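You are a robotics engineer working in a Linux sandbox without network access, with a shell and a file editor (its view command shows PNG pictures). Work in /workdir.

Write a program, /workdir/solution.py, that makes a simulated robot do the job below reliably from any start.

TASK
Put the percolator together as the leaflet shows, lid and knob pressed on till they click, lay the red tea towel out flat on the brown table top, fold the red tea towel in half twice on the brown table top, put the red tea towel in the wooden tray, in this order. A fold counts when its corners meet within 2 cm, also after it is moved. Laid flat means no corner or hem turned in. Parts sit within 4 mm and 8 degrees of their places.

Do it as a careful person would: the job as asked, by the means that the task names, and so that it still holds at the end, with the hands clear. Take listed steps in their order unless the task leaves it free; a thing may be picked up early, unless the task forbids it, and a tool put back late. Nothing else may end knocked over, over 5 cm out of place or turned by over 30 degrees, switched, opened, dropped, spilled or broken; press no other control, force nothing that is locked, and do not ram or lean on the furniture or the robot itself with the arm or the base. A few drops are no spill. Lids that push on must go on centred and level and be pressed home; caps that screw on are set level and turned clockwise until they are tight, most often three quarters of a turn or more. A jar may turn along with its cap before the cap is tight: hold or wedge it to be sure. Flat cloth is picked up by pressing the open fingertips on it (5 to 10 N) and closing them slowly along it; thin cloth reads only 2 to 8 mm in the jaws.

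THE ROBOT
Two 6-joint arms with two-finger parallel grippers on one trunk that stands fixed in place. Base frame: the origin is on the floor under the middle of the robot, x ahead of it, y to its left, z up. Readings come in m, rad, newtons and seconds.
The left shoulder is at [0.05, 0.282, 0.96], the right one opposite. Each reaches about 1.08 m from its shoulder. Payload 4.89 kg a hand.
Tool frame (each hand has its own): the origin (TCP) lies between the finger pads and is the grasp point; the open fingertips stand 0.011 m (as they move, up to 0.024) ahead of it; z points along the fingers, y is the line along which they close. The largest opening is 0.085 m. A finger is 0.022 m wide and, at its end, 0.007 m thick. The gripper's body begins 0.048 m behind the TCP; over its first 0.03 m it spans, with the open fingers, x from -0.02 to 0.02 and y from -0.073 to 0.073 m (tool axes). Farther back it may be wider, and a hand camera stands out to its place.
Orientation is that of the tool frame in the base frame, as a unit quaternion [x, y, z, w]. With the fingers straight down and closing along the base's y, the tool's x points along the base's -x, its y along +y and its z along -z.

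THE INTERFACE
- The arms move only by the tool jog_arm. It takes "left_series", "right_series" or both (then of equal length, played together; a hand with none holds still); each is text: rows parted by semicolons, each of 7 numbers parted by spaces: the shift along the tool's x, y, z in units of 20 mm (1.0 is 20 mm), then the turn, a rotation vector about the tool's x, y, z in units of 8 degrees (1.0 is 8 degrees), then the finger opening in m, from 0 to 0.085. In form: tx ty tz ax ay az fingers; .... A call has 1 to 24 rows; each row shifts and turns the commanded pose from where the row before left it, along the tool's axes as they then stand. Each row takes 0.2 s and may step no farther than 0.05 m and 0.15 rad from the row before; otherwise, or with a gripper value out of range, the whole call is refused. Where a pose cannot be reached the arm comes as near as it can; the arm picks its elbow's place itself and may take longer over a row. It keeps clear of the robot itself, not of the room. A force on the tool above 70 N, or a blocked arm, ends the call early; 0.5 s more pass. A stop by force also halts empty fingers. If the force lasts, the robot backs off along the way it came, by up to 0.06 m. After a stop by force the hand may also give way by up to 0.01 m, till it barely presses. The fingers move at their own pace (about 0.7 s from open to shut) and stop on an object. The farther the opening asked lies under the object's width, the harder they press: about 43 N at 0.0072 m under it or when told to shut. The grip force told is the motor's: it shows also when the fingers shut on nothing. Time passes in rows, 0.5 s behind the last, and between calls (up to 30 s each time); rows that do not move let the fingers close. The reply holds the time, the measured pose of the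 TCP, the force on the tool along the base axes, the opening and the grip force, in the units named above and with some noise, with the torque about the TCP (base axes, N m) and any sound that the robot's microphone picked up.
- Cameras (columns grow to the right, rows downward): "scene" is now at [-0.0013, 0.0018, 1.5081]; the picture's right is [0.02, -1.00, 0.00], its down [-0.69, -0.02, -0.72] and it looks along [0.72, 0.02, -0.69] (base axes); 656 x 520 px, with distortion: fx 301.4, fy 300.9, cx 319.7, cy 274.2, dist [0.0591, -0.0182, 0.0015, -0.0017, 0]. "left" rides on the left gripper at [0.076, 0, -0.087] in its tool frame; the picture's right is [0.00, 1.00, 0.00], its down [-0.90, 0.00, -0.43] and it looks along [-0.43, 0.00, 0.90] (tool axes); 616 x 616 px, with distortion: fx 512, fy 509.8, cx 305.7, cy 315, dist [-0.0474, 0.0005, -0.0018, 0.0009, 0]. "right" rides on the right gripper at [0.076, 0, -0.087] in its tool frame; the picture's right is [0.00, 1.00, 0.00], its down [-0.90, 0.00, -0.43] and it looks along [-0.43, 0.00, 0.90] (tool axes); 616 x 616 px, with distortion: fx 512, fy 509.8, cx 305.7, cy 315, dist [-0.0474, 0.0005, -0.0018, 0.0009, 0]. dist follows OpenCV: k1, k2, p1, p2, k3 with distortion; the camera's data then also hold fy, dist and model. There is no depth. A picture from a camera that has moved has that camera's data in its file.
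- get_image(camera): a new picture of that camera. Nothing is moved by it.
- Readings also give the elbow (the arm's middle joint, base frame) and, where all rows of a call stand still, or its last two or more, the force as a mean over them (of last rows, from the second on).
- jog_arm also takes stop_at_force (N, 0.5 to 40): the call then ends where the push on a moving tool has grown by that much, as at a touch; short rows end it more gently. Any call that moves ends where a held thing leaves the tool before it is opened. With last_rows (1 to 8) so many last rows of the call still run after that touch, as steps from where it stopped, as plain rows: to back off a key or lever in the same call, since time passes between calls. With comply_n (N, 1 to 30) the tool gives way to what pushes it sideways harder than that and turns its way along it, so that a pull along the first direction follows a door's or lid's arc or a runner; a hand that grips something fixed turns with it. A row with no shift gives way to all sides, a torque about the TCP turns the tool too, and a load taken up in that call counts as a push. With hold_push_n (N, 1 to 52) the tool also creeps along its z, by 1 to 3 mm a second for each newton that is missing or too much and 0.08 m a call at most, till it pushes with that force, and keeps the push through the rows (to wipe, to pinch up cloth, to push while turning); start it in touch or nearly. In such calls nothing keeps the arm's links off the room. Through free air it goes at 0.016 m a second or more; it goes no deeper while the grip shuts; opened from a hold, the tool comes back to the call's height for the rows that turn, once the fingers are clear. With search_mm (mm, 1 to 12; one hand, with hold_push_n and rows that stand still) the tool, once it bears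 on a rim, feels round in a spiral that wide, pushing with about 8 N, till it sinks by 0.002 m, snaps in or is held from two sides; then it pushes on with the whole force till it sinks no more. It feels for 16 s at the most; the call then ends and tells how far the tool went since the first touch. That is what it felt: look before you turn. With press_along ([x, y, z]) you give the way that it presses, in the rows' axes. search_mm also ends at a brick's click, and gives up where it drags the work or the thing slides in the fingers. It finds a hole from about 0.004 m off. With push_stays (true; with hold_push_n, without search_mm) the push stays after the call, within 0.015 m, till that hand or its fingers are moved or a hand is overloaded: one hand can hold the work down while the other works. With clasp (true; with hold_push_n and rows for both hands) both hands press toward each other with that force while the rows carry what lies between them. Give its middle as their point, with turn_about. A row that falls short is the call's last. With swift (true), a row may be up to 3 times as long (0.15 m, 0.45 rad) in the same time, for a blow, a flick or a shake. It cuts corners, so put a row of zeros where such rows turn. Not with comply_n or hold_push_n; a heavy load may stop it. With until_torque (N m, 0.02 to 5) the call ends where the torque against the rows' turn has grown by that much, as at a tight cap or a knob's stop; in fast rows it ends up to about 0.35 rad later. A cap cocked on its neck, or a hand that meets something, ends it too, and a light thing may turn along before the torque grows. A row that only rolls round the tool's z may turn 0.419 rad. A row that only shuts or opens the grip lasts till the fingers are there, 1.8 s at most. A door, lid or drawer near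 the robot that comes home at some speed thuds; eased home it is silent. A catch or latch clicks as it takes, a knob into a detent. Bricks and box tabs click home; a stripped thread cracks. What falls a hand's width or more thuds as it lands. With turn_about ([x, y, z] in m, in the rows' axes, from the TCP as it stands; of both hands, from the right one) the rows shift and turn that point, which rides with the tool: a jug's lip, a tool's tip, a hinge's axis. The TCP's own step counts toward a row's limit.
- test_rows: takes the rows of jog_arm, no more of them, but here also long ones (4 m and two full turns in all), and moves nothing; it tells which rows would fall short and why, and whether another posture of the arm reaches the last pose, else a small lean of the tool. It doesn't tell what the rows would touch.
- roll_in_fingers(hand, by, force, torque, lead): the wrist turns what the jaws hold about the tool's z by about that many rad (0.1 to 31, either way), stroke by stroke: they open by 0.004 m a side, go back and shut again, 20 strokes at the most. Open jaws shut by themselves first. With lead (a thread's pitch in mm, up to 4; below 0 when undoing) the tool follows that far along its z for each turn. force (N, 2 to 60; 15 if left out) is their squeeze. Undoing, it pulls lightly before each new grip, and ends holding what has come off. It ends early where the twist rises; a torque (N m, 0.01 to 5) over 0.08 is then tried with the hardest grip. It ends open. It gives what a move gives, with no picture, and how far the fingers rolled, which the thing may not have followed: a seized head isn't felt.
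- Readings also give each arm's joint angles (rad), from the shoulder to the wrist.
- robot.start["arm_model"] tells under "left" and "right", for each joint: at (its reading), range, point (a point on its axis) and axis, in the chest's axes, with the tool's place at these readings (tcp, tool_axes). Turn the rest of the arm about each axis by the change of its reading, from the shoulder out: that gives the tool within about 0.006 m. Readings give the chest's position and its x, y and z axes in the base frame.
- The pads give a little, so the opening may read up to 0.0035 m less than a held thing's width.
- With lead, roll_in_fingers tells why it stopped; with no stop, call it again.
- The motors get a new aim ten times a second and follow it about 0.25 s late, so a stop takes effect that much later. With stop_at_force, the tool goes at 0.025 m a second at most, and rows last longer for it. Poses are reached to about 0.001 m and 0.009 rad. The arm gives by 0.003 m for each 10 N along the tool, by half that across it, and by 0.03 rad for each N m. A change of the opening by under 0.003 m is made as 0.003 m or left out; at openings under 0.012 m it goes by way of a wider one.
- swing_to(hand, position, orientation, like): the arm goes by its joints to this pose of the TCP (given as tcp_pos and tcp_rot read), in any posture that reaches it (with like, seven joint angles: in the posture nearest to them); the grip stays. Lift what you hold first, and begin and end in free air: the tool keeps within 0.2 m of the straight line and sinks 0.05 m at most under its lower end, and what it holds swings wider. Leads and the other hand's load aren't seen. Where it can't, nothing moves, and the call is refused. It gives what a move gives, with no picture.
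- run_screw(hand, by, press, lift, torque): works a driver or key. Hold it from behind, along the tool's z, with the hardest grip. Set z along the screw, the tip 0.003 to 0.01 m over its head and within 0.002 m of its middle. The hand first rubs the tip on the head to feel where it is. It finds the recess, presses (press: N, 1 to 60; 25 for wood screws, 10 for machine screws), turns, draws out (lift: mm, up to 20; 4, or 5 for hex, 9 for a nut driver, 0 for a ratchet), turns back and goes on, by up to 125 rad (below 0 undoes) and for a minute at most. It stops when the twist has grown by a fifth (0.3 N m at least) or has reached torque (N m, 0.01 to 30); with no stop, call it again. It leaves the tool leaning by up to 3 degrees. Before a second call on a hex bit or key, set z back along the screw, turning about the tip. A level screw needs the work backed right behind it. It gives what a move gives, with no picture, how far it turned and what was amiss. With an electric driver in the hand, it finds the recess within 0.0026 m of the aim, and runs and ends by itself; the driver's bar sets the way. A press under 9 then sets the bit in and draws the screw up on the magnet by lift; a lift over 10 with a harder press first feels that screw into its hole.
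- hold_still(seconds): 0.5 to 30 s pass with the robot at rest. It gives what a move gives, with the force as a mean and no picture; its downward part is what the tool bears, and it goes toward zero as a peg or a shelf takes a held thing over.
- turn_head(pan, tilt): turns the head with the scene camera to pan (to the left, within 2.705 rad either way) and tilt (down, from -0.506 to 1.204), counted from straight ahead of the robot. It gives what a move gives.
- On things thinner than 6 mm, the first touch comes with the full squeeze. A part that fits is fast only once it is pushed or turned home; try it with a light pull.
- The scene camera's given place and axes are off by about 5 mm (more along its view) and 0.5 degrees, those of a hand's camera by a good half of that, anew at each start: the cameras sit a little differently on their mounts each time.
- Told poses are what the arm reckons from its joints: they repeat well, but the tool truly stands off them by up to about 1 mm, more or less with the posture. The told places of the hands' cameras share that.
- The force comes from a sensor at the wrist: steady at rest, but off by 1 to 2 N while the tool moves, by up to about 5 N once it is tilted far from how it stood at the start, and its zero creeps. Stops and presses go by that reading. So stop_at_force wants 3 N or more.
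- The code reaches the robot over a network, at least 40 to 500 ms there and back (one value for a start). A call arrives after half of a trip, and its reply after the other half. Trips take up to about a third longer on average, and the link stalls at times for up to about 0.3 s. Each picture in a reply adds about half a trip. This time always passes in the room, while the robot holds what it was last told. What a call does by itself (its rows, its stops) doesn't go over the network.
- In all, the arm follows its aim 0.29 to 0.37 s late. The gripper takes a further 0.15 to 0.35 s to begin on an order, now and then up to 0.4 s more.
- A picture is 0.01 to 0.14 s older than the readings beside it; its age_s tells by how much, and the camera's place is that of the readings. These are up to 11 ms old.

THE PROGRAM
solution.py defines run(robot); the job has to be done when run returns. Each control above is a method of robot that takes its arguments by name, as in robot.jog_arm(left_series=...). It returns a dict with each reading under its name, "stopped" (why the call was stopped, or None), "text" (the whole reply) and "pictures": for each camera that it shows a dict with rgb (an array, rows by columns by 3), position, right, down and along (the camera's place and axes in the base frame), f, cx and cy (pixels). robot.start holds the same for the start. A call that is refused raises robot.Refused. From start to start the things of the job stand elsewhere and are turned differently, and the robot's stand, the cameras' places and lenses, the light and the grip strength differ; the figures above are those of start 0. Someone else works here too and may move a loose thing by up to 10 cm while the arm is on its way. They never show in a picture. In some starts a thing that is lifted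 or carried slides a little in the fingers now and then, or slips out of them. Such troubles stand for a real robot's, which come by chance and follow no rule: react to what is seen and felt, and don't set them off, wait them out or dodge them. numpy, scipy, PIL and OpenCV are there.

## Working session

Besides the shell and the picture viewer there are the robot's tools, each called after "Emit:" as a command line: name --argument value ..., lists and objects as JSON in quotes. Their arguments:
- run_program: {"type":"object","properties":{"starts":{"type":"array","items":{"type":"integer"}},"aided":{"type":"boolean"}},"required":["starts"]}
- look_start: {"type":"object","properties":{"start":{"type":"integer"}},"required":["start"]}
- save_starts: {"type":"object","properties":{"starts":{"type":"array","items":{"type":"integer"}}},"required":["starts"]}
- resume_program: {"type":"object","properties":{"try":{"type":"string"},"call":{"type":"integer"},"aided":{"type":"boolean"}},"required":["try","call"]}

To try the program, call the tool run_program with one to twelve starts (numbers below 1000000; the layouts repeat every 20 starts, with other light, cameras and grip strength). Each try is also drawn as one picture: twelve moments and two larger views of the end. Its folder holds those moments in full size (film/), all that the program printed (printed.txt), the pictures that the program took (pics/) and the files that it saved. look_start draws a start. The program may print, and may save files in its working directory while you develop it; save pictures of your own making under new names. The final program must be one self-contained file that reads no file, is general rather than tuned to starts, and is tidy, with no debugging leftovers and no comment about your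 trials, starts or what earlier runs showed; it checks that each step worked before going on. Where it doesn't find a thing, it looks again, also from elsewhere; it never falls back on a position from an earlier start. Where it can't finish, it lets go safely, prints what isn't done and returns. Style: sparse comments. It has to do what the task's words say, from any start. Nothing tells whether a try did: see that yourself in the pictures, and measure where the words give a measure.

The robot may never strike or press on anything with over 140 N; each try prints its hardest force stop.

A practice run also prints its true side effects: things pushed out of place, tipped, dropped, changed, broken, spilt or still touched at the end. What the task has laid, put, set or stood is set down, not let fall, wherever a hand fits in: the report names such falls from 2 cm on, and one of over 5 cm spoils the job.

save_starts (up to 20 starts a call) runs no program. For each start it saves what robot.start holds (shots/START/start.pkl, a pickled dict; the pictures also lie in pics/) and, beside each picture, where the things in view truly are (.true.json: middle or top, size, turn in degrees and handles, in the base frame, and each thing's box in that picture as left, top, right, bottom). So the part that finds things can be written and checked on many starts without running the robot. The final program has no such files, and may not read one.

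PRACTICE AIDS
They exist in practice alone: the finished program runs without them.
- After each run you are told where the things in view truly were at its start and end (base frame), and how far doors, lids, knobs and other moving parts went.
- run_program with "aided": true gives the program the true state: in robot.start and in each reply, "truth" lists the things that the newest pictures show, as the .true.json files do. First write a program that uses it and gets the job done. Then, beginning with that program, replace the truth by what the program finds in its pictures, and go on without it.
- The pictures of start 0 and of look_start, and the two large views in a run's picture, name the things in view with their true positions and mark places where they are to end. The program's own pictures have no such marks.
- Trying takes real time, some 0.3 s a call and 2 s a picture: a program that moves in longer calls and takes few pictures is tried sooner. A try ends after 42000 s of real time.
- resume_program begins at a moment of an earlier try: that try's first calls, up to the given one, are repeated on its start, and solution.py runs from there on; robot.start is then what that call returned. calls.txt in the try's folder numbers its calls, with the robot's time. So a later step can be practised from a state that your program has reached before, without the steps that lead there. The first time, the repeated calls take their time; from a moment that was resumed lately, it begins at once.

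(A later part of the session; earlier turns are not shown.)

```bash
cd /workdir && cat src/e_pot.py src/z_run.py
```

```text
# Putting the percolator together

# grip: the width held; opening: the jaws before and after; tips: the fingertips' height over the part's foot;
# entry, seat: the height of its foot over the table where it meets its place and where it is home
Job = namedtuple("Job", "shape grip opening tips entry seat clicks")
JOBS = [Job(STEM, 0.008, 0.03, 0.092, 0.012, 0.004, False), Job(BASKET, 0.014, 0.026, 0.0292, 0.120, 0.065, False),
        Job(DISC, 0.016, 0.034, 0.005, 0.120, 0.103, False), Job(LID, 0.018, 0.038, 0.0195, 0.125, 0.1186, True),
        Job(KNOB, 0.03, 0.048, 0.010, 0.1476, 0.137, True)]
LID_SEAT = JOBS[3].seat


def hand_balls(width):
    """The hand as balls (x, y, z, radius) in the tool frame."""
    y, tip = width / 2, tip_ahead(width)
    half = [(x, y + 0.004, z, 0.006) for x in (-0.006, 0.006) for z in (tip - 0.006, tip - 0.018)]
    half += [(0, y + 0.006, tip - 0.035, 0.014), (0, y + 0.018, tip - 0.052, 0.018), (0, 0.053, -0.065, 0.02), (0, 0.02, -0.068, 0.022)]
    middle = [(0, 0, -0.11, 0.045), (0, 0, -0.16, 0.045), (0.045, 0, -0.1, 0.02), (0.08, 0.012, -0.095, 0.022), (0.08, -0.012, -0.095, 0.022)]
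    return np.array(half + [(x, -y, z, r) for x, y, z, r in half] + middle)


def clearance(pos, R, width, posts):
    """The least gap between the hand and upright posts (x, y, radius, height)."""
    balls, posts = hand_balls(width), np.array(posts)
    centres = (pos + balls[:, :3] @ R.T)[:, None]
    beside, above = norm(centres[..., :2] - posts[:, :2]) - posts[:, 2], centres[..., 2] - TABLE - posts[:, 3]
    return (np.hypot(np.maximum(beside, 0), np.maximum(above, 0)) - balls[:, 3:]).min()


def spout_heading(view, foot):
    red, yellow, light = chroma(view.rgb)
    dark = ((light < np.median(light) - 0.3) & (np.abs(red) < 0.2) & (np.abs(yellow) < 0.2)).astype(np.float32)
    body = View.__new__(View)
    body.__dict__.update(view.__dict__, mask=view.mask.copy())
    body.hide(np.array([foot + [*(r * toward(a)), h] for a in range(0, 360, 15) for r, h in ((0.05, 0), (0.043, 0.125))]), 2)
    angles = np.arange(0, 360, 2)
    score = 0
    for image, outline in ((painted(view, "blue"), [(0.062, 0.078), (0.068, 0.088), (0.074, 0.1), (0.078, 0.11)]),
                           (dark, [(-0.058, 0.11), (-0.07, 0.11), (-0.078, 0.1), (-0.078, 0.08), (-0.078, 0.06), (-0.068, 0.04)])):
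        uv = view.project(np.stack([foot + np.c_[r * toward(angles), np.full(len(angles), h)] for r, h in outline], 1))
        score = score + ((sample(image, uv) - 0.3) * body.sees(uv)).mean(1)
    return angles[ndi.gaussian_filter1d(score, 2, mode="wrap").argmax()]


def right_edge(view):
    """Where the table ends on the right: the wood's grain runs along y, so the first sharp change along y is its edge."""
    ys = np.arange(-0.36, -0.66, -0.002)
    uv = view.project(np.stack([*np.meshgrid(np.arange(0.66, 0.92, 0.004), ys), np.full((len(ys), 65), TABLE)], -1))
    tone, seen = sample(view.tone, uv), view.sees(uv)
    both = seen[3:] & seen[:-3]
    share = (both & (norm(tone[3:] - tone[:-3]) > 0.5)).sum(1) / np.maximum(both.sum(1), 15)
    ends = np.flatnonzero((share > 0.7) | (both.sum(1) < 15))
    return ys[ends[0] if len(ends) else -1]


class Assembly:
    def __init__(self, rig):
        self.rig, self.hand = rig, rig.right
        self.places, self.spout, self.stem_off, self.done, self.taken_at = {}, 0.0, np.zeros(3), [], None

    def pot_posts(self):
        pot = self.places[POT.name][:2]
        return [(*pot, 0.05, 0.135), (*pot, 0.016, 0.165 if KNOB in self.done else 0.135)] + [
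            (*(pot + r * toward(self.spout)), 0.014, 0.122) for r in (-0.078, -0.06, 0.06, 0.078)]

    def posts(self, without):
        return self.pot_posts() + [(*self.places[s.name][:2], s.radius, s.top) for s in PARTS if s is not without and s not in self.done]

    def travel(self, pos, R, width=None, height=0.2):
        hand = self.hand
        z = max(TABLE + height, min(hand.pos[2], pos[2]))
        return hand.move((np.r_[hand.pos[:2], max(z, hand.pos[2])],), (np.r_[pos[:2], max(z, pos[2])], R, width), (pos,))

    def locate(self, view, shape, span=None):
        """Finds a thing on the table, anywhere or within span of its last place, and notes where it stands."""
        xs, ys = ((0.62, 1.05), (-0.6, 0.3)) if span is None else self.places[shape.name][:2, None] + [-span, span]
        lidded = shape is POT and LID in self.done
        found = find_on_table(view, LID if lidded else shape, xs, ys, LID_SEAT * lidded)
        log("locate", shape.name, span, found.foot, round(found.share, 2))
        if found.share < (0.64 if span is None else 0.58):
            return None
        self.places[shape.name] = at(found.foot)
        if shape is POT and span is None:
            self.spout = spout_heading(view, at(found.foot))
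        return found.foot - UP * LID_SEAT * lidded

    def survey(self, wanted):
        """Looks over the table from one place after another; gives the wanted things that it doesn't find."""
        missing = list(wanted)
        spots = [(0.7, -0.3, 0), (0.83, -0.3, 10), (0.82, -0.05, 10), (0.7, -0.04, 0), (0.7, 0.14, 0), (0.7, -0.46, 0),
                 (0.84, -0.46, 10), (0.76, -0.18, 5)]
        if wanted[0].name in self.places:
            x, y = self.places[wanted[0].name][:2]
            spots.insert(0, (np.clip(x - 0.03, 0.68, 0.84), y, 3))
        for x, y, lean in spots:
            self.travel(at((x, y), 0.31), tool(0, lean), OPEN if self.hand.asked > 0 else None)
            view = self.hand.look()
            missing = [shape for shape in missing if self.locate(view, shape) is None]
            if not missing:
                break
        return missing

    def find(self, *wanted):
        missing = self.survey(wanted)
        if missing:
            raise Trouble("the %s was not found standing on the table" % missing[0].name)

    def held_at(self, job, foot, R):
        return foot + UP * (job.tips + tip_drop(R, job.grip))

    def plan(self, job):
        """The tool's axes for taking the part and for setting it in the pot."""
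        hand, foot, pot = self.hand, self.places[job.shape.name], self.places[POT.name]
        options = []
        for lean in (10, 18, 26, 34):
            for swing in (0, 20, -20, 40, -40, 60, -60, 80, -80, 100, -100):
                R = tool(hand.bearing(foot) + swing, lean)
                gap = min(clearance(self.held_at(job, foot, R) + UP * h, R, job.opening, self.posts(job.shape)) for h in (0, 0.03, 0.06))
                options.append((lean / 10 + abs(swing) / 50 + 400 * max(0, 0.015 - gap), lean, R))
        for _, lean, R in sorted(options, key=lambda o: o[0]):
            over = tool(hand.bearing(pot), lean)
            if hand.reaches((self.held_at(job, foot, R), R), (self.held_at(job, foot + UP * 0.17, R), R),
                            (self.held_at(job, pot + UP * (max(job.entry, 0.125) + 0.05), over), over)):
                return R, over
        raise Trouble("the %s is out of reach" % job.shape.name)

    def take(self, job):
        """Grips the part; gives the axes to carry it with and its pose in the tool, or None."""
        hand, shape = self.hand, job.shape
        R, over = self.plan(job)
        self.travel(at(self.places[shape.name], shape.top + 0.045), R, job.opening)
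        foot = self.locate(hand.look(), shape, 0.02)
        if foot is None:
            return None
        grasp = self.held_at(job, foot, R)
        hand.settle(np.r_[grasp[:2], TABLE + shape.top + 0.004 + tip_drop(R, job.opening)], R)
        hand.feel(grasp)
        log("down", (hand.pos - grasp) * 1000, hand.force)
        if norm(hand.pos - grasp) < 0.003 and abs(hand.grip(0) - job.grip) < 0.005:
            self.taken_at = grasp, R
            return over, Pose(hand.R.T @ (foot - hand.pos), hand.R.T @ UP, 1.0)
        hand.grip(job.opening)
        return None

    def in_hand(self, view, shape, held):
        """The part's pose in the tool as the picture shows it, for it may have slid."""
        plain = shape._replace(rings=[(r, h, 0, whole) for r, h, _, whole in shape.rings])
        best = held._replace(share=0.5)
        for slant in (0, 5, -5, 11, -11):
            T = turn(Y, slant)
            feet = view.tool_pos + (T @ held.foot + grid((-0.006, 0.006), (0, 0), (-0.003, 0.009), 0.001)) @ view.tool_R.T
            found = best_fit(view, plain, feet, 0.002, axis=view.tool_R @ T @ held.axis, shift=0.002, lift=0.002, tilt=0.04)
            if found.share > best.share:
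                best = Pose(view.tool_R.T @ (found.foot - view.tool_pos), view.tool_R.T @ found.axis, found.share)
            if best.share > 0.62:
                break
        log("held", (best.foot - held.foot) * 1000, np.degrees(best.axis - held.axis), round(best.share, 2))
        return best

    def press(self, push):
        hand = self.hand
        self.rig.play({hand: [(hand.pos, hand.R, 0)] * 5}, hold_push_n=push, press_along=list(-hand.R[2]))
        log("press", push, hand.pos, hand.force, hand.width)

    def insert(self, job, R, held):
        """Brings the held part to its seat; False if it left the fingers on the way."""
        hand, shape = self.hand, job.shape
        for nudge in (0 * X, 0 * X, X, -X, Y, -Y):
            for _ in range(3):
                over = self.places[POT.name] + UP * (max(job.entry, 0.125) + 0.045) - R @ held.foot
                self.travel(over, R, height=over[2] - TABLE)
                if abs(hand.width - job.grip) > 0.005:
                    return False
                view = hand.look()
                held = self.in_hand(view, shape, held)
                view.hide(edges_of(shape, view.tool_pos + view.tool_R @ held.foot, view.tool_R @ held.axis, view.pos)[0], 3)
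                pot = self.locate(view, POT, 0.012)
                if pot is not None:
                    break
                self.find(POT)
            else:
                raise Trouble("the pot was not found")
            upright = Rot.align_vectors([UP], [R @ held.axis])[0].as_matrix() @ R
            base = pot + 0.002 * nudge + self.stem_off * (shape in (BASKET, DISC)) - upright @ held.foot
            hand.settle(base + UP * (job.entry + 0.005), upright)
            rest, snaps = hand.force[2], self.rig.snaps
            if hand.feel(base + UP * max(job.entry - 0.006, job.seat - 0.004), 0.01) and job.entry - job.seat > 0.003:
                hand.feel(base + UP * (job.seat - 0.005), 0.02)
            log("in", (hand.pos - base) * 1000, hand.force)
            if abs(hand.width - job.grip) > 0.005:
                return False
            if job.clicks:
                self.press(20)
            if self.rig.snaps > snaps or hand.pos[2] - base[2] < job.seat + (0.004 if job.clicks else 0.008):
                for push in (35, 46) * job.clicks:
                    if self.rig.snaps == snaps:
                        self.press(push)
                hand.bear(rest + 1)
                hand.grip(job.grip + 0.008)
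                hand.move((at(hand.pos, max(0.125, job.seat + shape.top) + 0.06),))
                if job.clicks and self.rig.snaps == snaps:
                    self.push_home(job)
                return True
            hand.bear(rest)
        raise Trouble("the %s would not go into its place" % shape.name)

    def push_home(self, job):
        """Presses on the part's top with the shut fingers."""
        hand, pot = self.hand, self.places[POT.name]
        R = tool(hand.bearing(pot), 10)
        top = at(pot, job.seat + job.shape.top + tip_drop(R, 0)) - R[:, 2] * [1, 1, 0] * tip_ahead(0)
        hand.move((top + UP * 0.015, R, 0))
        rest = hand.force[2]
        hand.feel(top - UP * 0.005)
        self.press(52)
        hand.bear(rest)
        hand.move((hand.pos + UP * 0.04, None, job.opening))

    def seated(self, job):
        """Looks whether the part sits in its place."""
        view, shape = self.hand.look(), job.shape
        pot = self.places[POT.name]
        if not job.clicks:
            pot = fit_shape(view, POT, pot, lift=0.002).foot
        found = best_fit(view, shape, grid(*(pot[:2, None] + [-0.005, 0.005]), [pot[2] + job.seat] * 2, 0.0007), 0.002, lift=0.001)
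        off = (found.foot - pot) * [1, 1, 0]
        log("seated", (found.foot - pot) * 1000, round(found.share, 2), TRUTH(shape))
        if shape in (STEM, BASKET) and found.share > 0.45:
            self.stem_off = off
        return found.share > (0.35 if shape is STEM else 0.5) and norm(off) < 0.005

    def fit(self, job):
        for _ in range(5):
            taken = self.take(job)
            if taken and self.insert(job, *taken):
                if self.seated(job) or self.survey([job.shape]):
                    return
            else:
                self.hand.move((at(self.hand.pos, 0.22), None, job.opening))
                if taken and self.survey([job.shape]):
                    pot = self.places[POT.name]
                    self.travel(at(pot, 0.21), tool(self.hand.bearing(pot), 10), job.opening)
                    if self.seated(job):
                        return self.push_home(job) if job.clicks else None
                self.find(job.shape, POT)
        raise Trouble("the %s is not in its place" % job.shape.name)

    def put_down(self):
        """Sets a part that is still in the hand back where it was taken."""
        hand = self.hand
        if hand.asked == 0 and hand.width > 0.004:
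            if self.taken_at:
                grasp, R = self.taken_at
                self.travel(grasp + UP * 0.03, R, height=0.3)
                hand.feel(grasp - UP * 0.01)
            hand.grip(hand.width + 0.012)
            hand.shift(UP * 0.06, speed=0.08)

    def run(self):
        self.find(POT, *PARTS)
        for job in JOBS:
            log("==", job.shape.name)
            self.fit(job)
            self.done.append(job.shape)
        self.taken_at = None

    def slide(self, goal):
        """Leads the finished percolator over the table by its knob, with a light pull that also tries the knob and the lid."""
        hand, job = self.hand, JOBS[-1]
        for _ in range(4):
            pot = self.places[POT.name]
            R = next((R for R in (tool(hand.bearing(pot), lean) for lean in (10, 18, 26))
                      if hand.reaches((at(pot, 0.24), R), (at(goal, 0.24), R))), tool(hand.bearing(pot), 34))
            self.travel(at(pot, 0.215), R, job.opening, 0.215)
            pot = self.locate(hand.look(), POT, 0.02)
            if pot is None:
                self.find(POT)
                continue
            grasp = self.held_at(job, pot + UP * job.seat, R)
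            hand.settle(grasp + UP * 0.022, R)
            hand.feel(grasp)
            rest = hand.force[2]
            fast = abs(hand.grip(0) - job.grip) < 0.005 and hand.bear(rest - 2.5)
            log("pull", fast, hand.force, (hand.pos - grasp) * 1000)
            if fast:
                hand.shift(at(goal) - at(pot), speed=0.07)
                self.places[POT.name] = at(pot + hand.pos - grasp)
                log("slid", hand.force, (hand.pos - grasp) * 1000)
            else:
                hand.feel(grasp - UP * 0.003)
            hand.bear(rest + 1)
            hand.grip(job.opening)
            hand.move((at(hand.pos, 0.215),))
            if not fast:
                self.push_home(job)
            elif self.locate(hand.look(), POT, 0.01) is not None and self.seated(job) and norm(self.places[POT.name] - at(goal)) < 0.015:
                return
        raise Trouble("the percolator's lid and knob don't hold")

    def make_room(self):
        """Sets the percolator aside; gives the place where it stood."""
        home = self.places[POT.name]
        self.travel(at((0.74, -0.46), 0.31), tool(), OPEN)
        edge = right_edge(self.hand.look())
        log("edge", edge)
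        self.slide((min(home[0], 0.85), min(home[1], max(edge + 0.075, -0.46))))
        return home


def run(robot):
    rig = Rig(robot)
    worker = percolator = Assembly(rig)
    undone = ["the percolator is put together", "the towel lies folded in the tray", "the percolator is back in its place"]
    try:
        percolator.run()
        home = percolator.make_room()
        log("STATE", percolator.places[POT.name].tolist(), percolator.spout)
        undone.pop(0)
        worker = Towel(rig, percolator.pot_posts())
        worker.run()
        undone.pop(0)
        worker.fly({})
        worker = percolator
        percolator.slide(home)
        print("Done.")
    except (Trouble, Again, robot.Refused) as why:
        print("Stopped: %s. Not done: %s." % (why, "; ".join(undone)))
        with suppress(Trouble, Again, robot.Refused):
            worker.put_down()
    with suppress(robot.Refused):
        rig.glide({hand: [hand.leaning(at(hand.pos, max(hand.pos[2] - TABLE, 0.3)), hand.R)] for hand in (rig.left, rig.right)})
```

```bash
cd /workdir && cat src/f_cloth.py src/g_towel.py
```

```text
# Seeing the towel and the tray

PLAN_AT, PLAN_SIZE = np.array([FRONT + 0.008, -0.55]), (600, 1350)
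TRAY, LENGTH, WIDTH = (0.286, 0.216), 0.417, 0.277
Tip = namedtuple("Tip", "at edges angle score")
Sight = namedtuple("Sight", "mask seen whole centre tips views")
Oblong = namedtuple("Oblong", "centre along length width")


def on_plan(pixels):
    return np.asarray(pixels, float)[..., ::-1] * 0.001 + PLAN_AT


def on_plan_box(lo, hi):
    return tuple(slice(*np.clip((np.array([a, b]) - origin) * 1000, 0, None).astype(int)) for a, b, origin in zip(lo, hi, PLAN_AT))


def plan_of(view, height=0.0):
    """The picture as seen from straight above, a pixel to the millimetre, and where it shows anything."""
    rows, columns = np.mgrid[0:PLAN_SIZE[0]:5, 0:PLAN_SIZE[1]:5] + 2
    uv = view.project(np.dstack([on_plan(np.dstack([columns, rows])), np.full(rows.shape, TABLE + height)]))
    uv = cv2.resize(uv.astype(np.float32), PLAN_SIZE[::-1])
    return cv2.remap(view.rgb, uv, None, cv2.INTER_LINEAR), cv2.remap(view.mask, uv, None, cv2.INTER_NEAREST) > 0


def disk(radius):
    return cv2.getStructuringElement(cv2.MORPH_ELLIPSE, (2 * radius + 1, 2 * radius + 1))


def opened(mask, radius):
    return cv2.morphologyEx(mask.astype(np.uint8), cv2.MORPH_OPEN, disk(radius))


def contour(mask):
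    return max(cv2.findContours(mask.astype(np.uint8), cv2.RETR_EXTERNAL, cv2.CHAIN_APPROX_NONE)[0], key=cv2.contourArea)


def filled(mask):
    return cv2.drawContours(np.zeros(mask.shape, np.uint8), [contour(mask)], 0, 1, -1) > 0


def against_wood(rgb, seen):
    """Redness, yellowness and lightness over those of the table top, and where that shows."""
    layers = np.array(chroma(rgb))
    wood = seen & (layers[1] - 0.3 * layers[0] > np.percentile((layers[1] - 0.3 * layers[0])[seen], 50))
    for _ in range(3):
        red, yellow, light = layers - np.median(layers[:, wood][:, ::7], 1)[:, None, None]
        wood = seen & (np.abs(yellow - 0.3 * red) < 0.12) & (np.abs(red) < 0.17)
    return red, yellow, light, wood


def cloth_mask(rgb, seen):
    """The towel's red checks, and the pale stripes and hems beside them."""
    red, yellow, light, wood = against_wood(rgb, seen)
    hue = yellow - 0.3 * red
    checks = opened(seen & (red > 0.2) & (hue < -0.15) & (light > -0.6), 2)
    if checks.sum() < 600:
        return np.zeros_like(seen), red
    near = cv2.distanceTransform(1 - checks, cv2.DIST_L2, 3) < 28
    weight = np.where(near, 0.05, 1).astype(np.float32) * wood

    def spread(image):
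        return cv2.resize(cv2.GaussianBlur(cv2.resize(image, None, fx=0.125, fy=0.125, interpolation=cv2.INTER_AREA), (0, 0), 4), PLAN_SIZE[::-1])

    cut = 0.55 * np.median(hue[checks > 0]) + 0.45 * spread(hue * weight) / (spread(weight) + 1e-6)
    mask = opened(seen & near & (hue < cut) & (red > -0.62) & ((light > -0.25) | (red > -0.1)), 1)
    count, labels = cv2.connectedComponents(cv2.morphologyEx(mask, cv2.MORPH_CLOSE, disk(2)))
    votes = np.bincount(labels[checks > 0], minlength=count)[1:]
    return (filled(labels == votes.argmax() + 1) if count > 1 else np.zeros_like(seen)), red


def outline(mask):
    """Points a millimetre apart round the mask, in pixels."""
    c = ndi.gaussian_filter1d(contour(mask)[:, 0].astype(float), 1.2, axis=0, mode="wrap")
    c = np.vstack([c, c[:1]])
    t = np.r_[0, np.cumsum(norm(np.diff(c, axis=0)))]
    return np.stack([np.interp(np.arange(0, t[-1]), t, c[:, i]) for i in (0, 1)], 1)


def slope_of(image):
    return cv2.Sobel(image, cv2.CV_32F, 1, 0, ksize=5) + 1j * cv2.Sobel(image, cv2.CV_32F, 0, 1, ksize=5)


def weave_of(slopes):
    """The checks' direction as a complex number with four times its angle; the longer, the clearer it is."""
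    return (np.abs(slopes) ** 2 * np.exp(4j * np.angle(slopes))).sum() / ((np.abs(slopes) ** 2).sum() + 1e-9)


def find_tips(mask, seen, redness):
    """The outline's sharp points, scored by how much they look like a corner of the weave."""
    c = outline(mask)
    before, after = unit(c - np.roll(c, 12, 0)), unit(np.roll(c, -12, 0) - c)
    bend = np.degrees(np.arctan2(np.sign(cross(c, np.roll(c, -1, 0)).sum()) * cross(before, after), (before * after).sum(1)))
    slope = slope_of(redness)
    inner = np.argwhere(cv2.erode(mask.astype(np.uint8), disk(4)))
    room = cv2.distanceTransform(seen.astype(np.uint8), cv2.DIST_L2, 3)
    tips = []
    for i in np.flatnonzero((bend > 40) & (bend == ndi.maximum_filter1d(bend, 21, mode="wrap"))):
        sides = [c[(i + way * np.arange(5, 30)) % len(c)] for way in (1, -1)]
        middles = [side.mean(0) for side in sides]
        fits = [np.linalg.svd(side - middle, full_matrices=False) for side, middle in zip(sides, middles)]
        edges = [vt[0] * np.sign(vt[0] @ (middle - c[i])) for (_, _, vt), middle in zip(fits, middles)]
        angle = np.degrees(np.arccos(np.clip(edges[0] @ edges[1], -1, 1)))
        if not 15 < angle < 140 or room[int(c[i, 1]), int(c[i, 0])] < 8:
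            continue
        point = middles[0] + edges[0] * cross(middles[1] - middles[0], edges[1]) / cross(*edges)
        blunt, wavy = norm(point - c[i]), max(s[1] for _, s, _ in fits) / 5
        weave = weave_of(slope[tuple(inner[norm(inner - c[i, ::-1]) < 48].T)])
        square = min((weave * np.exp(-4j * np.arctan2(e[1], e[0]))).real for e in edges)
        score = square - abs(angle - 90) / 40 - max(0, wavy - 0.3) / 2 - max(0, blunt - 2.5) / 8
        tips.append(Tip(on_plan(point if blunt < 6 else c[i]), [e[::-1] for e in edges], angle, score))
    return sorted(tips, key=lambda tip: -tip.score)


def points_of(mask):
    return on_plan(np.argwhere(mask)[:, ::-1])


def blunt_tip(sight, way):
    """The towel's farthest point along this way, taken for a poor corner."""
    points = points_of(sight.mask)
    reach = points @ unit(way)
    return Tip(points[reach > reach.max() - 0.002].mean(0), list(toward(heading(way) + np.array([135, 225]))), 90, -0.5)


def see_towel(views, height=0.0):
    """What these views together show of the towel, or None."""
    mask, seen, redness = np.ones(PLAN_SIZE, bool), np.zeros(PLAN_SIZE, bool), np.zeros(PLAN_SIZE, np.float32)
    for view in views:
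        rgb, shown = plan_of(view, height)
        cloth, red = cloth_mask(rgb, shown)
        mask &= cloth | ~shown
        seen |= shown
        redness[shown] = red[shown]
    mask = opened(mask & seen, 1)
    if mask.sum() < 1000:
        return None
    mask = filled(mask)
    whole = not (cv2.dilate(mask.astype(np.uint8), disk(3)) & ~seen).any()
    seen[0] = False
    return Sight(mask, seen, whole, on_plan(np.argwhere(mask).mean(0)[::-1]), find_tips(mask, seen, redness), views)


def oblong(mask):
    a, b, c, _ = on_plan(cv2.boxPoints(cv2.minAreaRect(contour(mask))))
    long, short = sorted((b - a, c - b), key=norm, reverse=True)
    return Oblong((a + c) / 2, unit(long), norm(long), norm(short))


def corners_of(shape, margin=0.0):
    along, across = shape.along * (shape.length / 2 + margin), left_of(shape.along) * (shape.width / 2 + margin)
    return shape.centre + np.array([along + across, along - across, -along - across, across - along])


def has_moved(sight, view, spot):
    """Whether the towel's outline round this spot is no longer where it was seen."""
    rgb, shown = plan_of(view)
    near = on_plan_box(spot - 0.07, spot + 0.07)
    red, yellow, _ = chroma(rgb[near])
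    was, both = sight.mask[near].astype(np.uint8), (shown & sight.seen)[near]
    hue = cv2.blur(yellow - 0.3 * red, (5, 5))
    inside, outside = hue[both & (cv2.erode(was, disk(12)) > 0)], hue[both & (cv2.dilate(was, disk(12)) == 0)]
    if min(len(inside), len(outside)) < 300:
        return False
    cut = (np.percentile(inside, 30) + np.percentile(outside, 70)) / 2
    wrong = max((inside > cut).mean(), (outside < cut).mean())
    log("moved?", round(wrong, 2), round(np.median(inside), 2), round(np.median(outside), 2), len(inside), len(outside))
    return wrong > 0.4


def midline(mask):
    """The near and the far end of the line that halves the towel, square to the two sides that it crosses."""
    shape = oblong(mask)
    along = max((shape.along, -shape.along, left_of(shape.along), -left_of(shape.along)), key=lambda v: v[0])
    points = points_of(mask)
    centre = points.mean(0)
    u, v = (points - centre) @ along, (points - centre) @ left_of(along)
    inner, middle = np.abs(v) < v.max() - 0.02, u[np.abs(v) < 0.025]
    along = unit(along - np.polyfit(v[inner], u[inner], 1)[0] * left_of(along))
    return [centre + along * (middle.mean() + side * len(middle) * 1e-6 / 0.05 / 2) for side in (-1, 1)]


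def span_at(mask, point, line, ahead):
    """The middle and the half of the towel's span across this line at the point, as measured a little ahead of it."""
    points = points_of(mask) - point
    across = points[np.abs(points @ line - ahead) < 0.01] @ left_of(line)
    return point + left_of(line) * across.mean(), len(across) * 1e-6 / 0.02 / 2


def four_corners(sight):
    """The tips at the near left, near right, far left and far right of a towel that lies mostly open from left to right, or None."""
    shape = oblong(sight.mask)
    if sight.mask.sum() * 1e-6 < 0.6 * LENGTH * WIDTH or shape.length < 0.33 or abs(shape.along[1]) < 0.8:
        return None
    left = shape.along * np.sign(shape.along[1])
    blunt = [blunt_tip(sight, side * left + near * left_of(left)) for near in (1, -1) for side in (1, -1)]
    return [max([b] + [tip for tip in sight.tips if norm(tip.at - b.at) < 0.03], key=lambda tip: tip.score) for b in blunt]


def lies_flat(sight):
    """Whether the towel shows at its full size, square, and with four clean corners."""
    tips = sight.whole and four_corners(sight)
    if not tips:
        return False
    a, b, c, d = (tip.at for tip in tips)
    shown = sight.mask.sum() * 1e-6 / LENGTH / WIDTH
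    log("flat?", round(shown, 3), norm([a - b, c - d, a - c, b - d, a - d, b - c]), [(round(t.angle), round(t.score, 2)) for t in tips], TRUTH("red tea towel"))
    return (shown > 0.94 and norm([a - b, c - d]).min() > LENGTH - 0.014 and norm([a - c, b - d]).min() > WIDTH - 0.014
            and abs(norm(a - d) - norm(b - c)) < 0.02 and all(tip.score > -0.45 and abs(tip.angle - 90) < 20 for tip in tips))


def is_folded(sight, length, width):
    """Whether the outline is a clean oblong of the size that the fold should leave."""
    shape = oblong(sight.mask)
    extra = np.array([shape.length - length, shape.width - width])
    fill = sight.mask.sum() * 1e-6 / shape.length / shape.width
    log("folded?", extra * 1000, round(fill, 3), SPANS(sight), TRUTH("red tea towel"), MEET())
    return sight.whole and -0.022 < extra.min() and extra.max() < 0.018 and fill > 0.87


def see_tray(view):
    """The place where a tray's outline best covers the pale wood in the picture, or None."""
    rgb, seen = plan_of(view, 0.02)
    red, yellow, light, _ = against_wood(rgb, seen)
    pale = np.clip((light - 0.2) * 8, -1, 1) * seen
    pale = cv2.resize(np.where((yellow - 0.3 * red > -0.14) & (red < 0.05), pale, np.minimum(pale, 0)).astype(np.float32),
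                      None, fx=1 / 3, fy=1 / 3, interpolation=cv2.INTER_AREA)
    offsets = (np.dstack(np.mgrid[-70:71, -70:71])) * 0.003
    best, tray = 0.3, None
    for along in toward(np.arange(-90, 90, 3)):
        outside = np.maximum(np.abs(offsets @ along) - TRAY[0] / 2, np.abs(offsets @ left_of(along)) - TRAY[1] / 2)
        rim = np.where(np.abs(outside) < 0.025, -np.sign(outside), 0.2 * (outside < 0)).astype(np.float32)
        score = cv2.filter2D(pale, -1, rim / np.abs(rim).sum(), borderType=cv2.BORDER_CONSTANT)
        _, top, _, pixel = cv2.minMaxLoc(score)
        if top > best:
            best, tray = top, Oblong(on_plan(np.array(pixel) * 3 + 1), along, *TRAY)
    if tray is None:
        return None

    def moved(by):
        return Oblong(tray.centre + by[:2], toward(heading(tray.along) + np.degrees(by[2])), *TRAY)

    def rim_edges(by):
        corners = corners_of(moved(by))
        points = np.vstack([np.linspace(a, b, 24)[2:-2] for a, b in zip(corners, np.roll(corners, 1, 0))])
        tangents = np.repeat(unit(np.roll(corners, 1, 0) - corners), 20, 0)
        return np.c_[points, np.full(80, TABLE + 0.034)], np.c_[tangents, np.zeros(80)], np.ones(80)

    by, share = fit_edges(view, rim_edges, np.zeros(3), [0.02, 0.02, 0.05], (18, 10, 5, 3))
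    log("tray", tray.centre, best, moved(by), share)
    return moved(by) if share > 0.4 else tray


# Handling cloth

SPAN, INSET, FLAP = 0.044, 0.013, 0.045
# spot: where the jaws shut; sweep: how far they travel to it while they shut; R: the tool's axes; span: the opening before;
# rise: how much higher the inner finger stands than the outer one, which travels
Pinch = namedtuple("Pinch", "spot sweep R span rise")


    """The towel has to be looked at anew."""


def flat3(xy):
    return np.r_[xy[:2], 0.0]


def facing(camera_side, lean=0.0):
    """Fingers down with the camera toward this side, leaning by lean away from it."""
    return tool(heading(-np.asarray(camera_side)), lean)


def on_tips(xy, R, height, width=0.0):
    """The TCP's place for the fingertips at this place and height over the table."""
    return at(xy - R[:2, 2] * tip_ahead(width), height + tip_drop(R, width))


def trailing(R, way, degrees):
    """The tool tipped so that its fingertips lag behind on this way."""
    return turn(flat3(left_of(way)), degrees) @ R


def shutting(pinch, share, height):
    """The tool's pose when this share of the pinch is made."""
    tilt = np.arcsin(np.clip(pinch.rise / (pinch.span * (1 - share) + 0.01), -0.35, 0.35))
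    R = trailing(pinch.R, -pinch.sweep, np.degrees(tilt))
    return on_tips(pinch.spot - pinch.sweep * (1 - share), R, height, pinch.span * (1 - share)), R


class ClothHands:
    def __init__(self, rig, posts):
        self.rig, self.hands, self.posts = rig, (rig.left, rig.right), posts
        self.tray, self.centre, self.holders = None, np.array([0.88, 0.1]), []

    @property
    def free(self):
        return [hand for hand in self.hands if hand not in self.holders]

    def fly(self, goals):
        """Takes the free hands to their poses from above; one that has none gets out of the way."""
        routes = {}
        for hand in self.free:
            pos, R, width = goals.get(hand) or (at((0.6, 0.45 * hand.side), 0.36), tool(), OPEN)
            height = 0.22 if min(pos[1], hand.pos[1]) < self.posts[0][1] + 0.2 else 0.12
            routes[hand] = [hand.leaning(at(hand.pos, max(hand.pos[2] - TABLE, height)), hand.R),
                            (*hand.leaning(at(pos, max(pos[2] - TABLE, height)), R), width), (pos, R)]
        if routes and not self.rig.glide(routes):
            for hand in self.free:
                hand.move((hand.pos + [-0.02, 0.08 * hand.side, 0.05],), hand.leaning(at((0.62, 0.4 * hand.side), 0.3), tool()))
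            raise Again("the way was blocked")

    def overlook(self, centre):
        x = np.clip(centre[0] - 0.075, 0.66, 0.72)
        R = tool(0, np.clip(np.degrees(np.arctan((centre[0] - 0.075 - x) / 0.47)), 0, 25))
        y = np.clip(centre[1], -0.15, 0.25)
        self.fly({hand: (*hand.leaning(at((x, y + 0.13 * hand.side), 0.38), R), OPEN) for hand in self.free})
        return [hand.look() for hand in self.free]

    def survey(self):
        for retry in (self.centre, (0.78, 0.0), (0.95, 0.1), (0.85, 0.35), (0.8, -0.2)):
            sight = see_towel(self.overlook(retry))
            if sight and not sight.whole and not self.holders:
                sight = see_towel(self.overlook(sight.centre))
            if sight:
                self.centre = sight.centre
                log("sight", sight.whole, sight.centre, [(t.at.round(3).tolist(), round(t.angle), round(t.score, 2)) for t in sight.tips], TRUTH("red tea towel"))
                return sight
        raise Trouble("the towel was not found")

    def find_tray(self):
        """Notes where the tray stands; gives the view of it."""
        guess = self.tray or see_tray(self.rig.scene())
        for x, y in ([guess.centre] if guess else []) + [(0.87, 0.42), (0.87, 0.62), (0.87, 0.25)]:
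            self.fly({self.rig.left: (at((min(x - 0.1, 0.76), y), 0.36), tool(0, 8), OPEN)})
            view = self.rig.left.look()
            self.tray = see_tray(view)
            if self.tray:
                return view
        raise Trouble("the tray was not found")

    def rim(self):
        corners = corners_of(self.tray)
        return np.vstack([np.linspace(a, b, 30) for a, b in zip(corners, np.roll(corners, 1, 0))])

    def room(self, depth=1.0):
        """The span of y in which the hands are clear of the percolator and of the tray, up to this x."""
        rim = self.rim()
        return self.posts[0][1] + 0.16, min(rim[rim[:, 0] < depth, 1].min(initial=1) - 0.03, 0.3)

    def obstacles(self):
        return self.posts + [(*p, 0.002, 0.03) for p in self.rim()]

    def fits(self, hand, pinch):
        posts = self.obstacles() + [(*pinch.spot, 5, -0.006)]
        first, last = shutting(pinch, 0, 0), shutting(pinch, 1, 0)
        return (min(pinch.spot[0], (pinch.spot - 2 * pinch.sweep)[0]) > FRONT + 0.016
                and min(clearance(*first, pinch.span, posts), clearance(*last, 0, posts)) > 0.003
                and hand.reaches((first[0] + UP * 0.1, first[1]), first, last))

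    def aim(self, hand, spot, sweep, sides, span=SPAN, leans=(0, 10, -10, 20, -20, 30, -30)):
        """A pinch there that the hand can make, with its camera toward one of these sides."""
        options = (Pinch(spot, sweep, facing(side, lean), span, 0) for lean in leans for side in sides)
        return next((pinch for pinch in options if self.fits(hand, pinch)), None)

    def level(self, pinches):
        """Rocks the open jaws on the cloth, to feel how much higher it lies under the inner finger."""
        def rock(rises):
            rows = {}
            for hand, p in pinches.items():
                pos, R = shutting(p._replace(rise=rises[hand]), 0, 0)
                spin = Rot.from_matrix(hand.R.T @ R).as_rotvec()
                rows[hand] = [(hand.pos + flat3(pos - hand.pos) * s, hand.R @ Rot.from_rotvec(spin * s).as_matrix(), p.span)
                              for s in np.minimum(np.arange(1, 10) / 3, 1)]
            self.rig.play(rows, hold_push_n=7)
            return {hand: hand.pos[2] + 0.0001 * hand.force[2] - tip_drop(hand.R, p.span) for hand, p in pinches.items()}

        outer, inner = rock(dict.fromkeys(pinches, 0.006)), rock(dict.fromkeys(pinches, -0.005))
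        rises = {}
        for hand, p in pinches.items():
            rise = np.clip(inner[hand] - outer[hand], -0.005, 0.006)
            rises[hand] = next((r for r in (rise, rise / 2, rise / 4) if hand.reaches(shutting(p._replace(rise=r), 1, 0.02))), 0)
        log("level", [round(r * 1000, 1) for r in rises.values()], [round((z - TABLE) * 1000, 1) for z in outer.values()])
        rock(rises)
        return {hand: p._replace(rise=rises[hand]) for hand, p in pinches.items()}

    def shut(self, pinches, push, start):
        """Presses the fingertips on the cloth and shuts them along it; the fingers follow their orders two rows after the arm."""
        rows = {}
        for hand, p in pinches.items():
            first = np.clip(1 - hand.width / p.span, 0, 1)
            shares = np.r_[[first] * start, np.linspace(first, 1, 10)[1:], 1, 1, 1]
            lift = UP * (hand.pos - shutting(p, first, -0.002 * first)[0])[2]
            poses = [shutting(p, made, -0.002 * made) for made in shares]
            rows[hand] = [(pos + lift, R, p.span * (1 - asked)) for (pos, R), asked in zip(poses, shares[2:])]
        return self.rig.play(rows, hold_push_n=push)

    def come_down(self, pinches, sight):
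        """Brings the open fingertips down to the cloth, if it still lies as it was seen."""
        self.fly({hand: (*shutting(p, 0, 0.07), p.span) for hand, p in pinches.items()})
        if any(has_moved(sight, hand.look(), p.spot) for hand, p in pinches.items()):
            raise Again("the towel was moved")
        self.rig.glide({hand: [shutting(p, 0, 0.007)] for hand, p in pinches.items()}, speed=0.07)

    def pinch(self, pinches, sight, push=7):
        """Pinches the cloth up; True if each of these hands holds it."""
        self.come_down(pinches, sight)
        SHOT("over", pinches)
        if any(p.sweep.any() for p in pinches.values()):
            pinches = self.level(pinches)
        for start in (8, 4, 4):
            if self.shut(pinches, push, start):
                break
        SHOT("shut", pinches)
        self.rig.glide({hand: [(hand.pos + UP * (0.006 + 0.0005 * push), None, 0)] for hand in pinches}, speed=0.05)
        SHOT("lifted", pinches)
        self.holders += [hand for hand in pinches if hand.width > 0.0006]
        return all(hand in self.holders for hand in pinches)

    def carry(self, routes, **options):
        """Moves the hands that hold the towel, and makes sure that they still do."""
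        arrived = self.rig.glide(routes, **options)
        held = [hand for hand in self.holders if hand.width > 0.0006]
        if held != self.holders:
            self.holders = held
            raise Again("the towel slipped")
        return arrived

    def hang(self, ends, upright, way, run, height, lean):
        """Lifts the towel and wheels it round to where a lay along this way begins."""
        axes = {hand: trailing(upright[hand], way, lean) for hand in ends}
        first, last = np.array([hand.pos for hand in ends]), np.array([on_tips(end - way * run, axes[hand], height) for hand, end in ends.items()])
        before, after = first - first.mean(0), last - last.mean(0)
        spin = (heading(after[0]) - heading(before[0]) + 180) % 360 - 180
        routes = {hand: [hand.leaning(hand.pos + UP * 0.04, hand.R)] for hand in ends}
        for s, risen in ((0.2, 0.6), (0.45, 1), (0.7, 1), (1, 1)):
            places = (1 - s) * (first.mean(0) + before @ turn(UP, spin * s).T) + s * (last.mean(0) + after @ turn(UP, spin * (s - 1)).T)
            places[:, 2] = first[:, 2] + (last - first)[:, 2] * risen
            for i, hand in enumerate(ends):
                R = axes_of((1 - s) * hand.angles(first[i], hand.R) + s * hand.angles(last[i], axes[hand]))
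                routes[hand].append(hand.leaning(places[i], R))
        if not self.carry(routes, speed=0.15):
            raise Again("the way was blocked")
        self.rig.wait()
        SCENE("hung", ends)

    def stretch(self):
        """Draws the hands apart till the cloth is taut; gives their distance."""
        left, right = self.hands
        spare = (0.45 - norm(left.pos - right.pos)) / 2
        self.carry({hand: [(hand.pos + Y * hand.side * spare,)] for hand in self.hands}, speed=0.01, ease=0, stop_at_force=4)
        log("taut", norm(left.pos - right.pos), left.force, right.force)
        return norm(left.pos - right.pos)

    def sweep(self, ends, upright, way, steps, speed=0.12):
        """Leads the hands along the way to their ends; a step is (distance before the end, height, lean)."""
        def pose(hand, back, height, lean):
            R = trailing(upright[hand], way, lean)
            return on_tips(ends[hand] - way * back, R, height), R

        if not self.carry({hand: [pose(hand, *step) for step in steps] for hand in ends}, speed=speed):
            raise Again("the way was blocked")

    def let_go(self, hands, side=None, width=0.035):
        """Opens the jaws, toward this side alone if one is given, and draws the hands back."""
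        if hands:
            SHOT("down", hands)
            aside = {hand: 0 * UP if side is None else hand.R[:, 1] * np.sign(hand.R[:2, 1] @ side) * width / 2 for hand in hands}
            self.rig.play({hand: [(hand.pos + aside[hand] * s, hand.R, width * s) for s in (0.25, 0.5, 0.75, 1, 1, 1)] for hand in hands})
            self.holders = [hand for hand in self.holders if hand not in hands]
            SHOT("opened", hands)
            self.rig.glide({hand: [(hand.pos - 0.055 * hand.R[:, 2],)] for hand in hands}, speed=0.07)

    def stroke_off(self, ends, upright, way):
        """Lets go of a hem with the outer fingers pressed on it, and strokes it out along the way."""
        steps = [(0, -20, 0)] * 3 + [(0.001 * i, lean, 0) for i, lean in enumerate((-13, -6, 0, 6, 12), 1)]
        steps += [(0.005 + FLAP * s, 12, SPAN * min(1, 2 * s)) for s in np.linspace(0, 1, 13)[1:]]
        rows = {hand: [] for hand in ends}
        for hand, end in ends.items():
            for on, lean, width in steps:
                R = trailing(upright[hand], way, lean)
                rows[hand].append((on_tips(end + way * (on - width / 2) + Y[:2] * hand.side * 0.06 * on, R, 0.004, width), R, width))
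        SHOT("down", ends)
        self.holders = []
        self.rig.play(rows, hold_push_n=4)
        SHOT("smoothed", ends)
        self.rig.glide({hand: [(hand.pos + UP * 0.04,)] for hand in ends}, speed=0.06)
```

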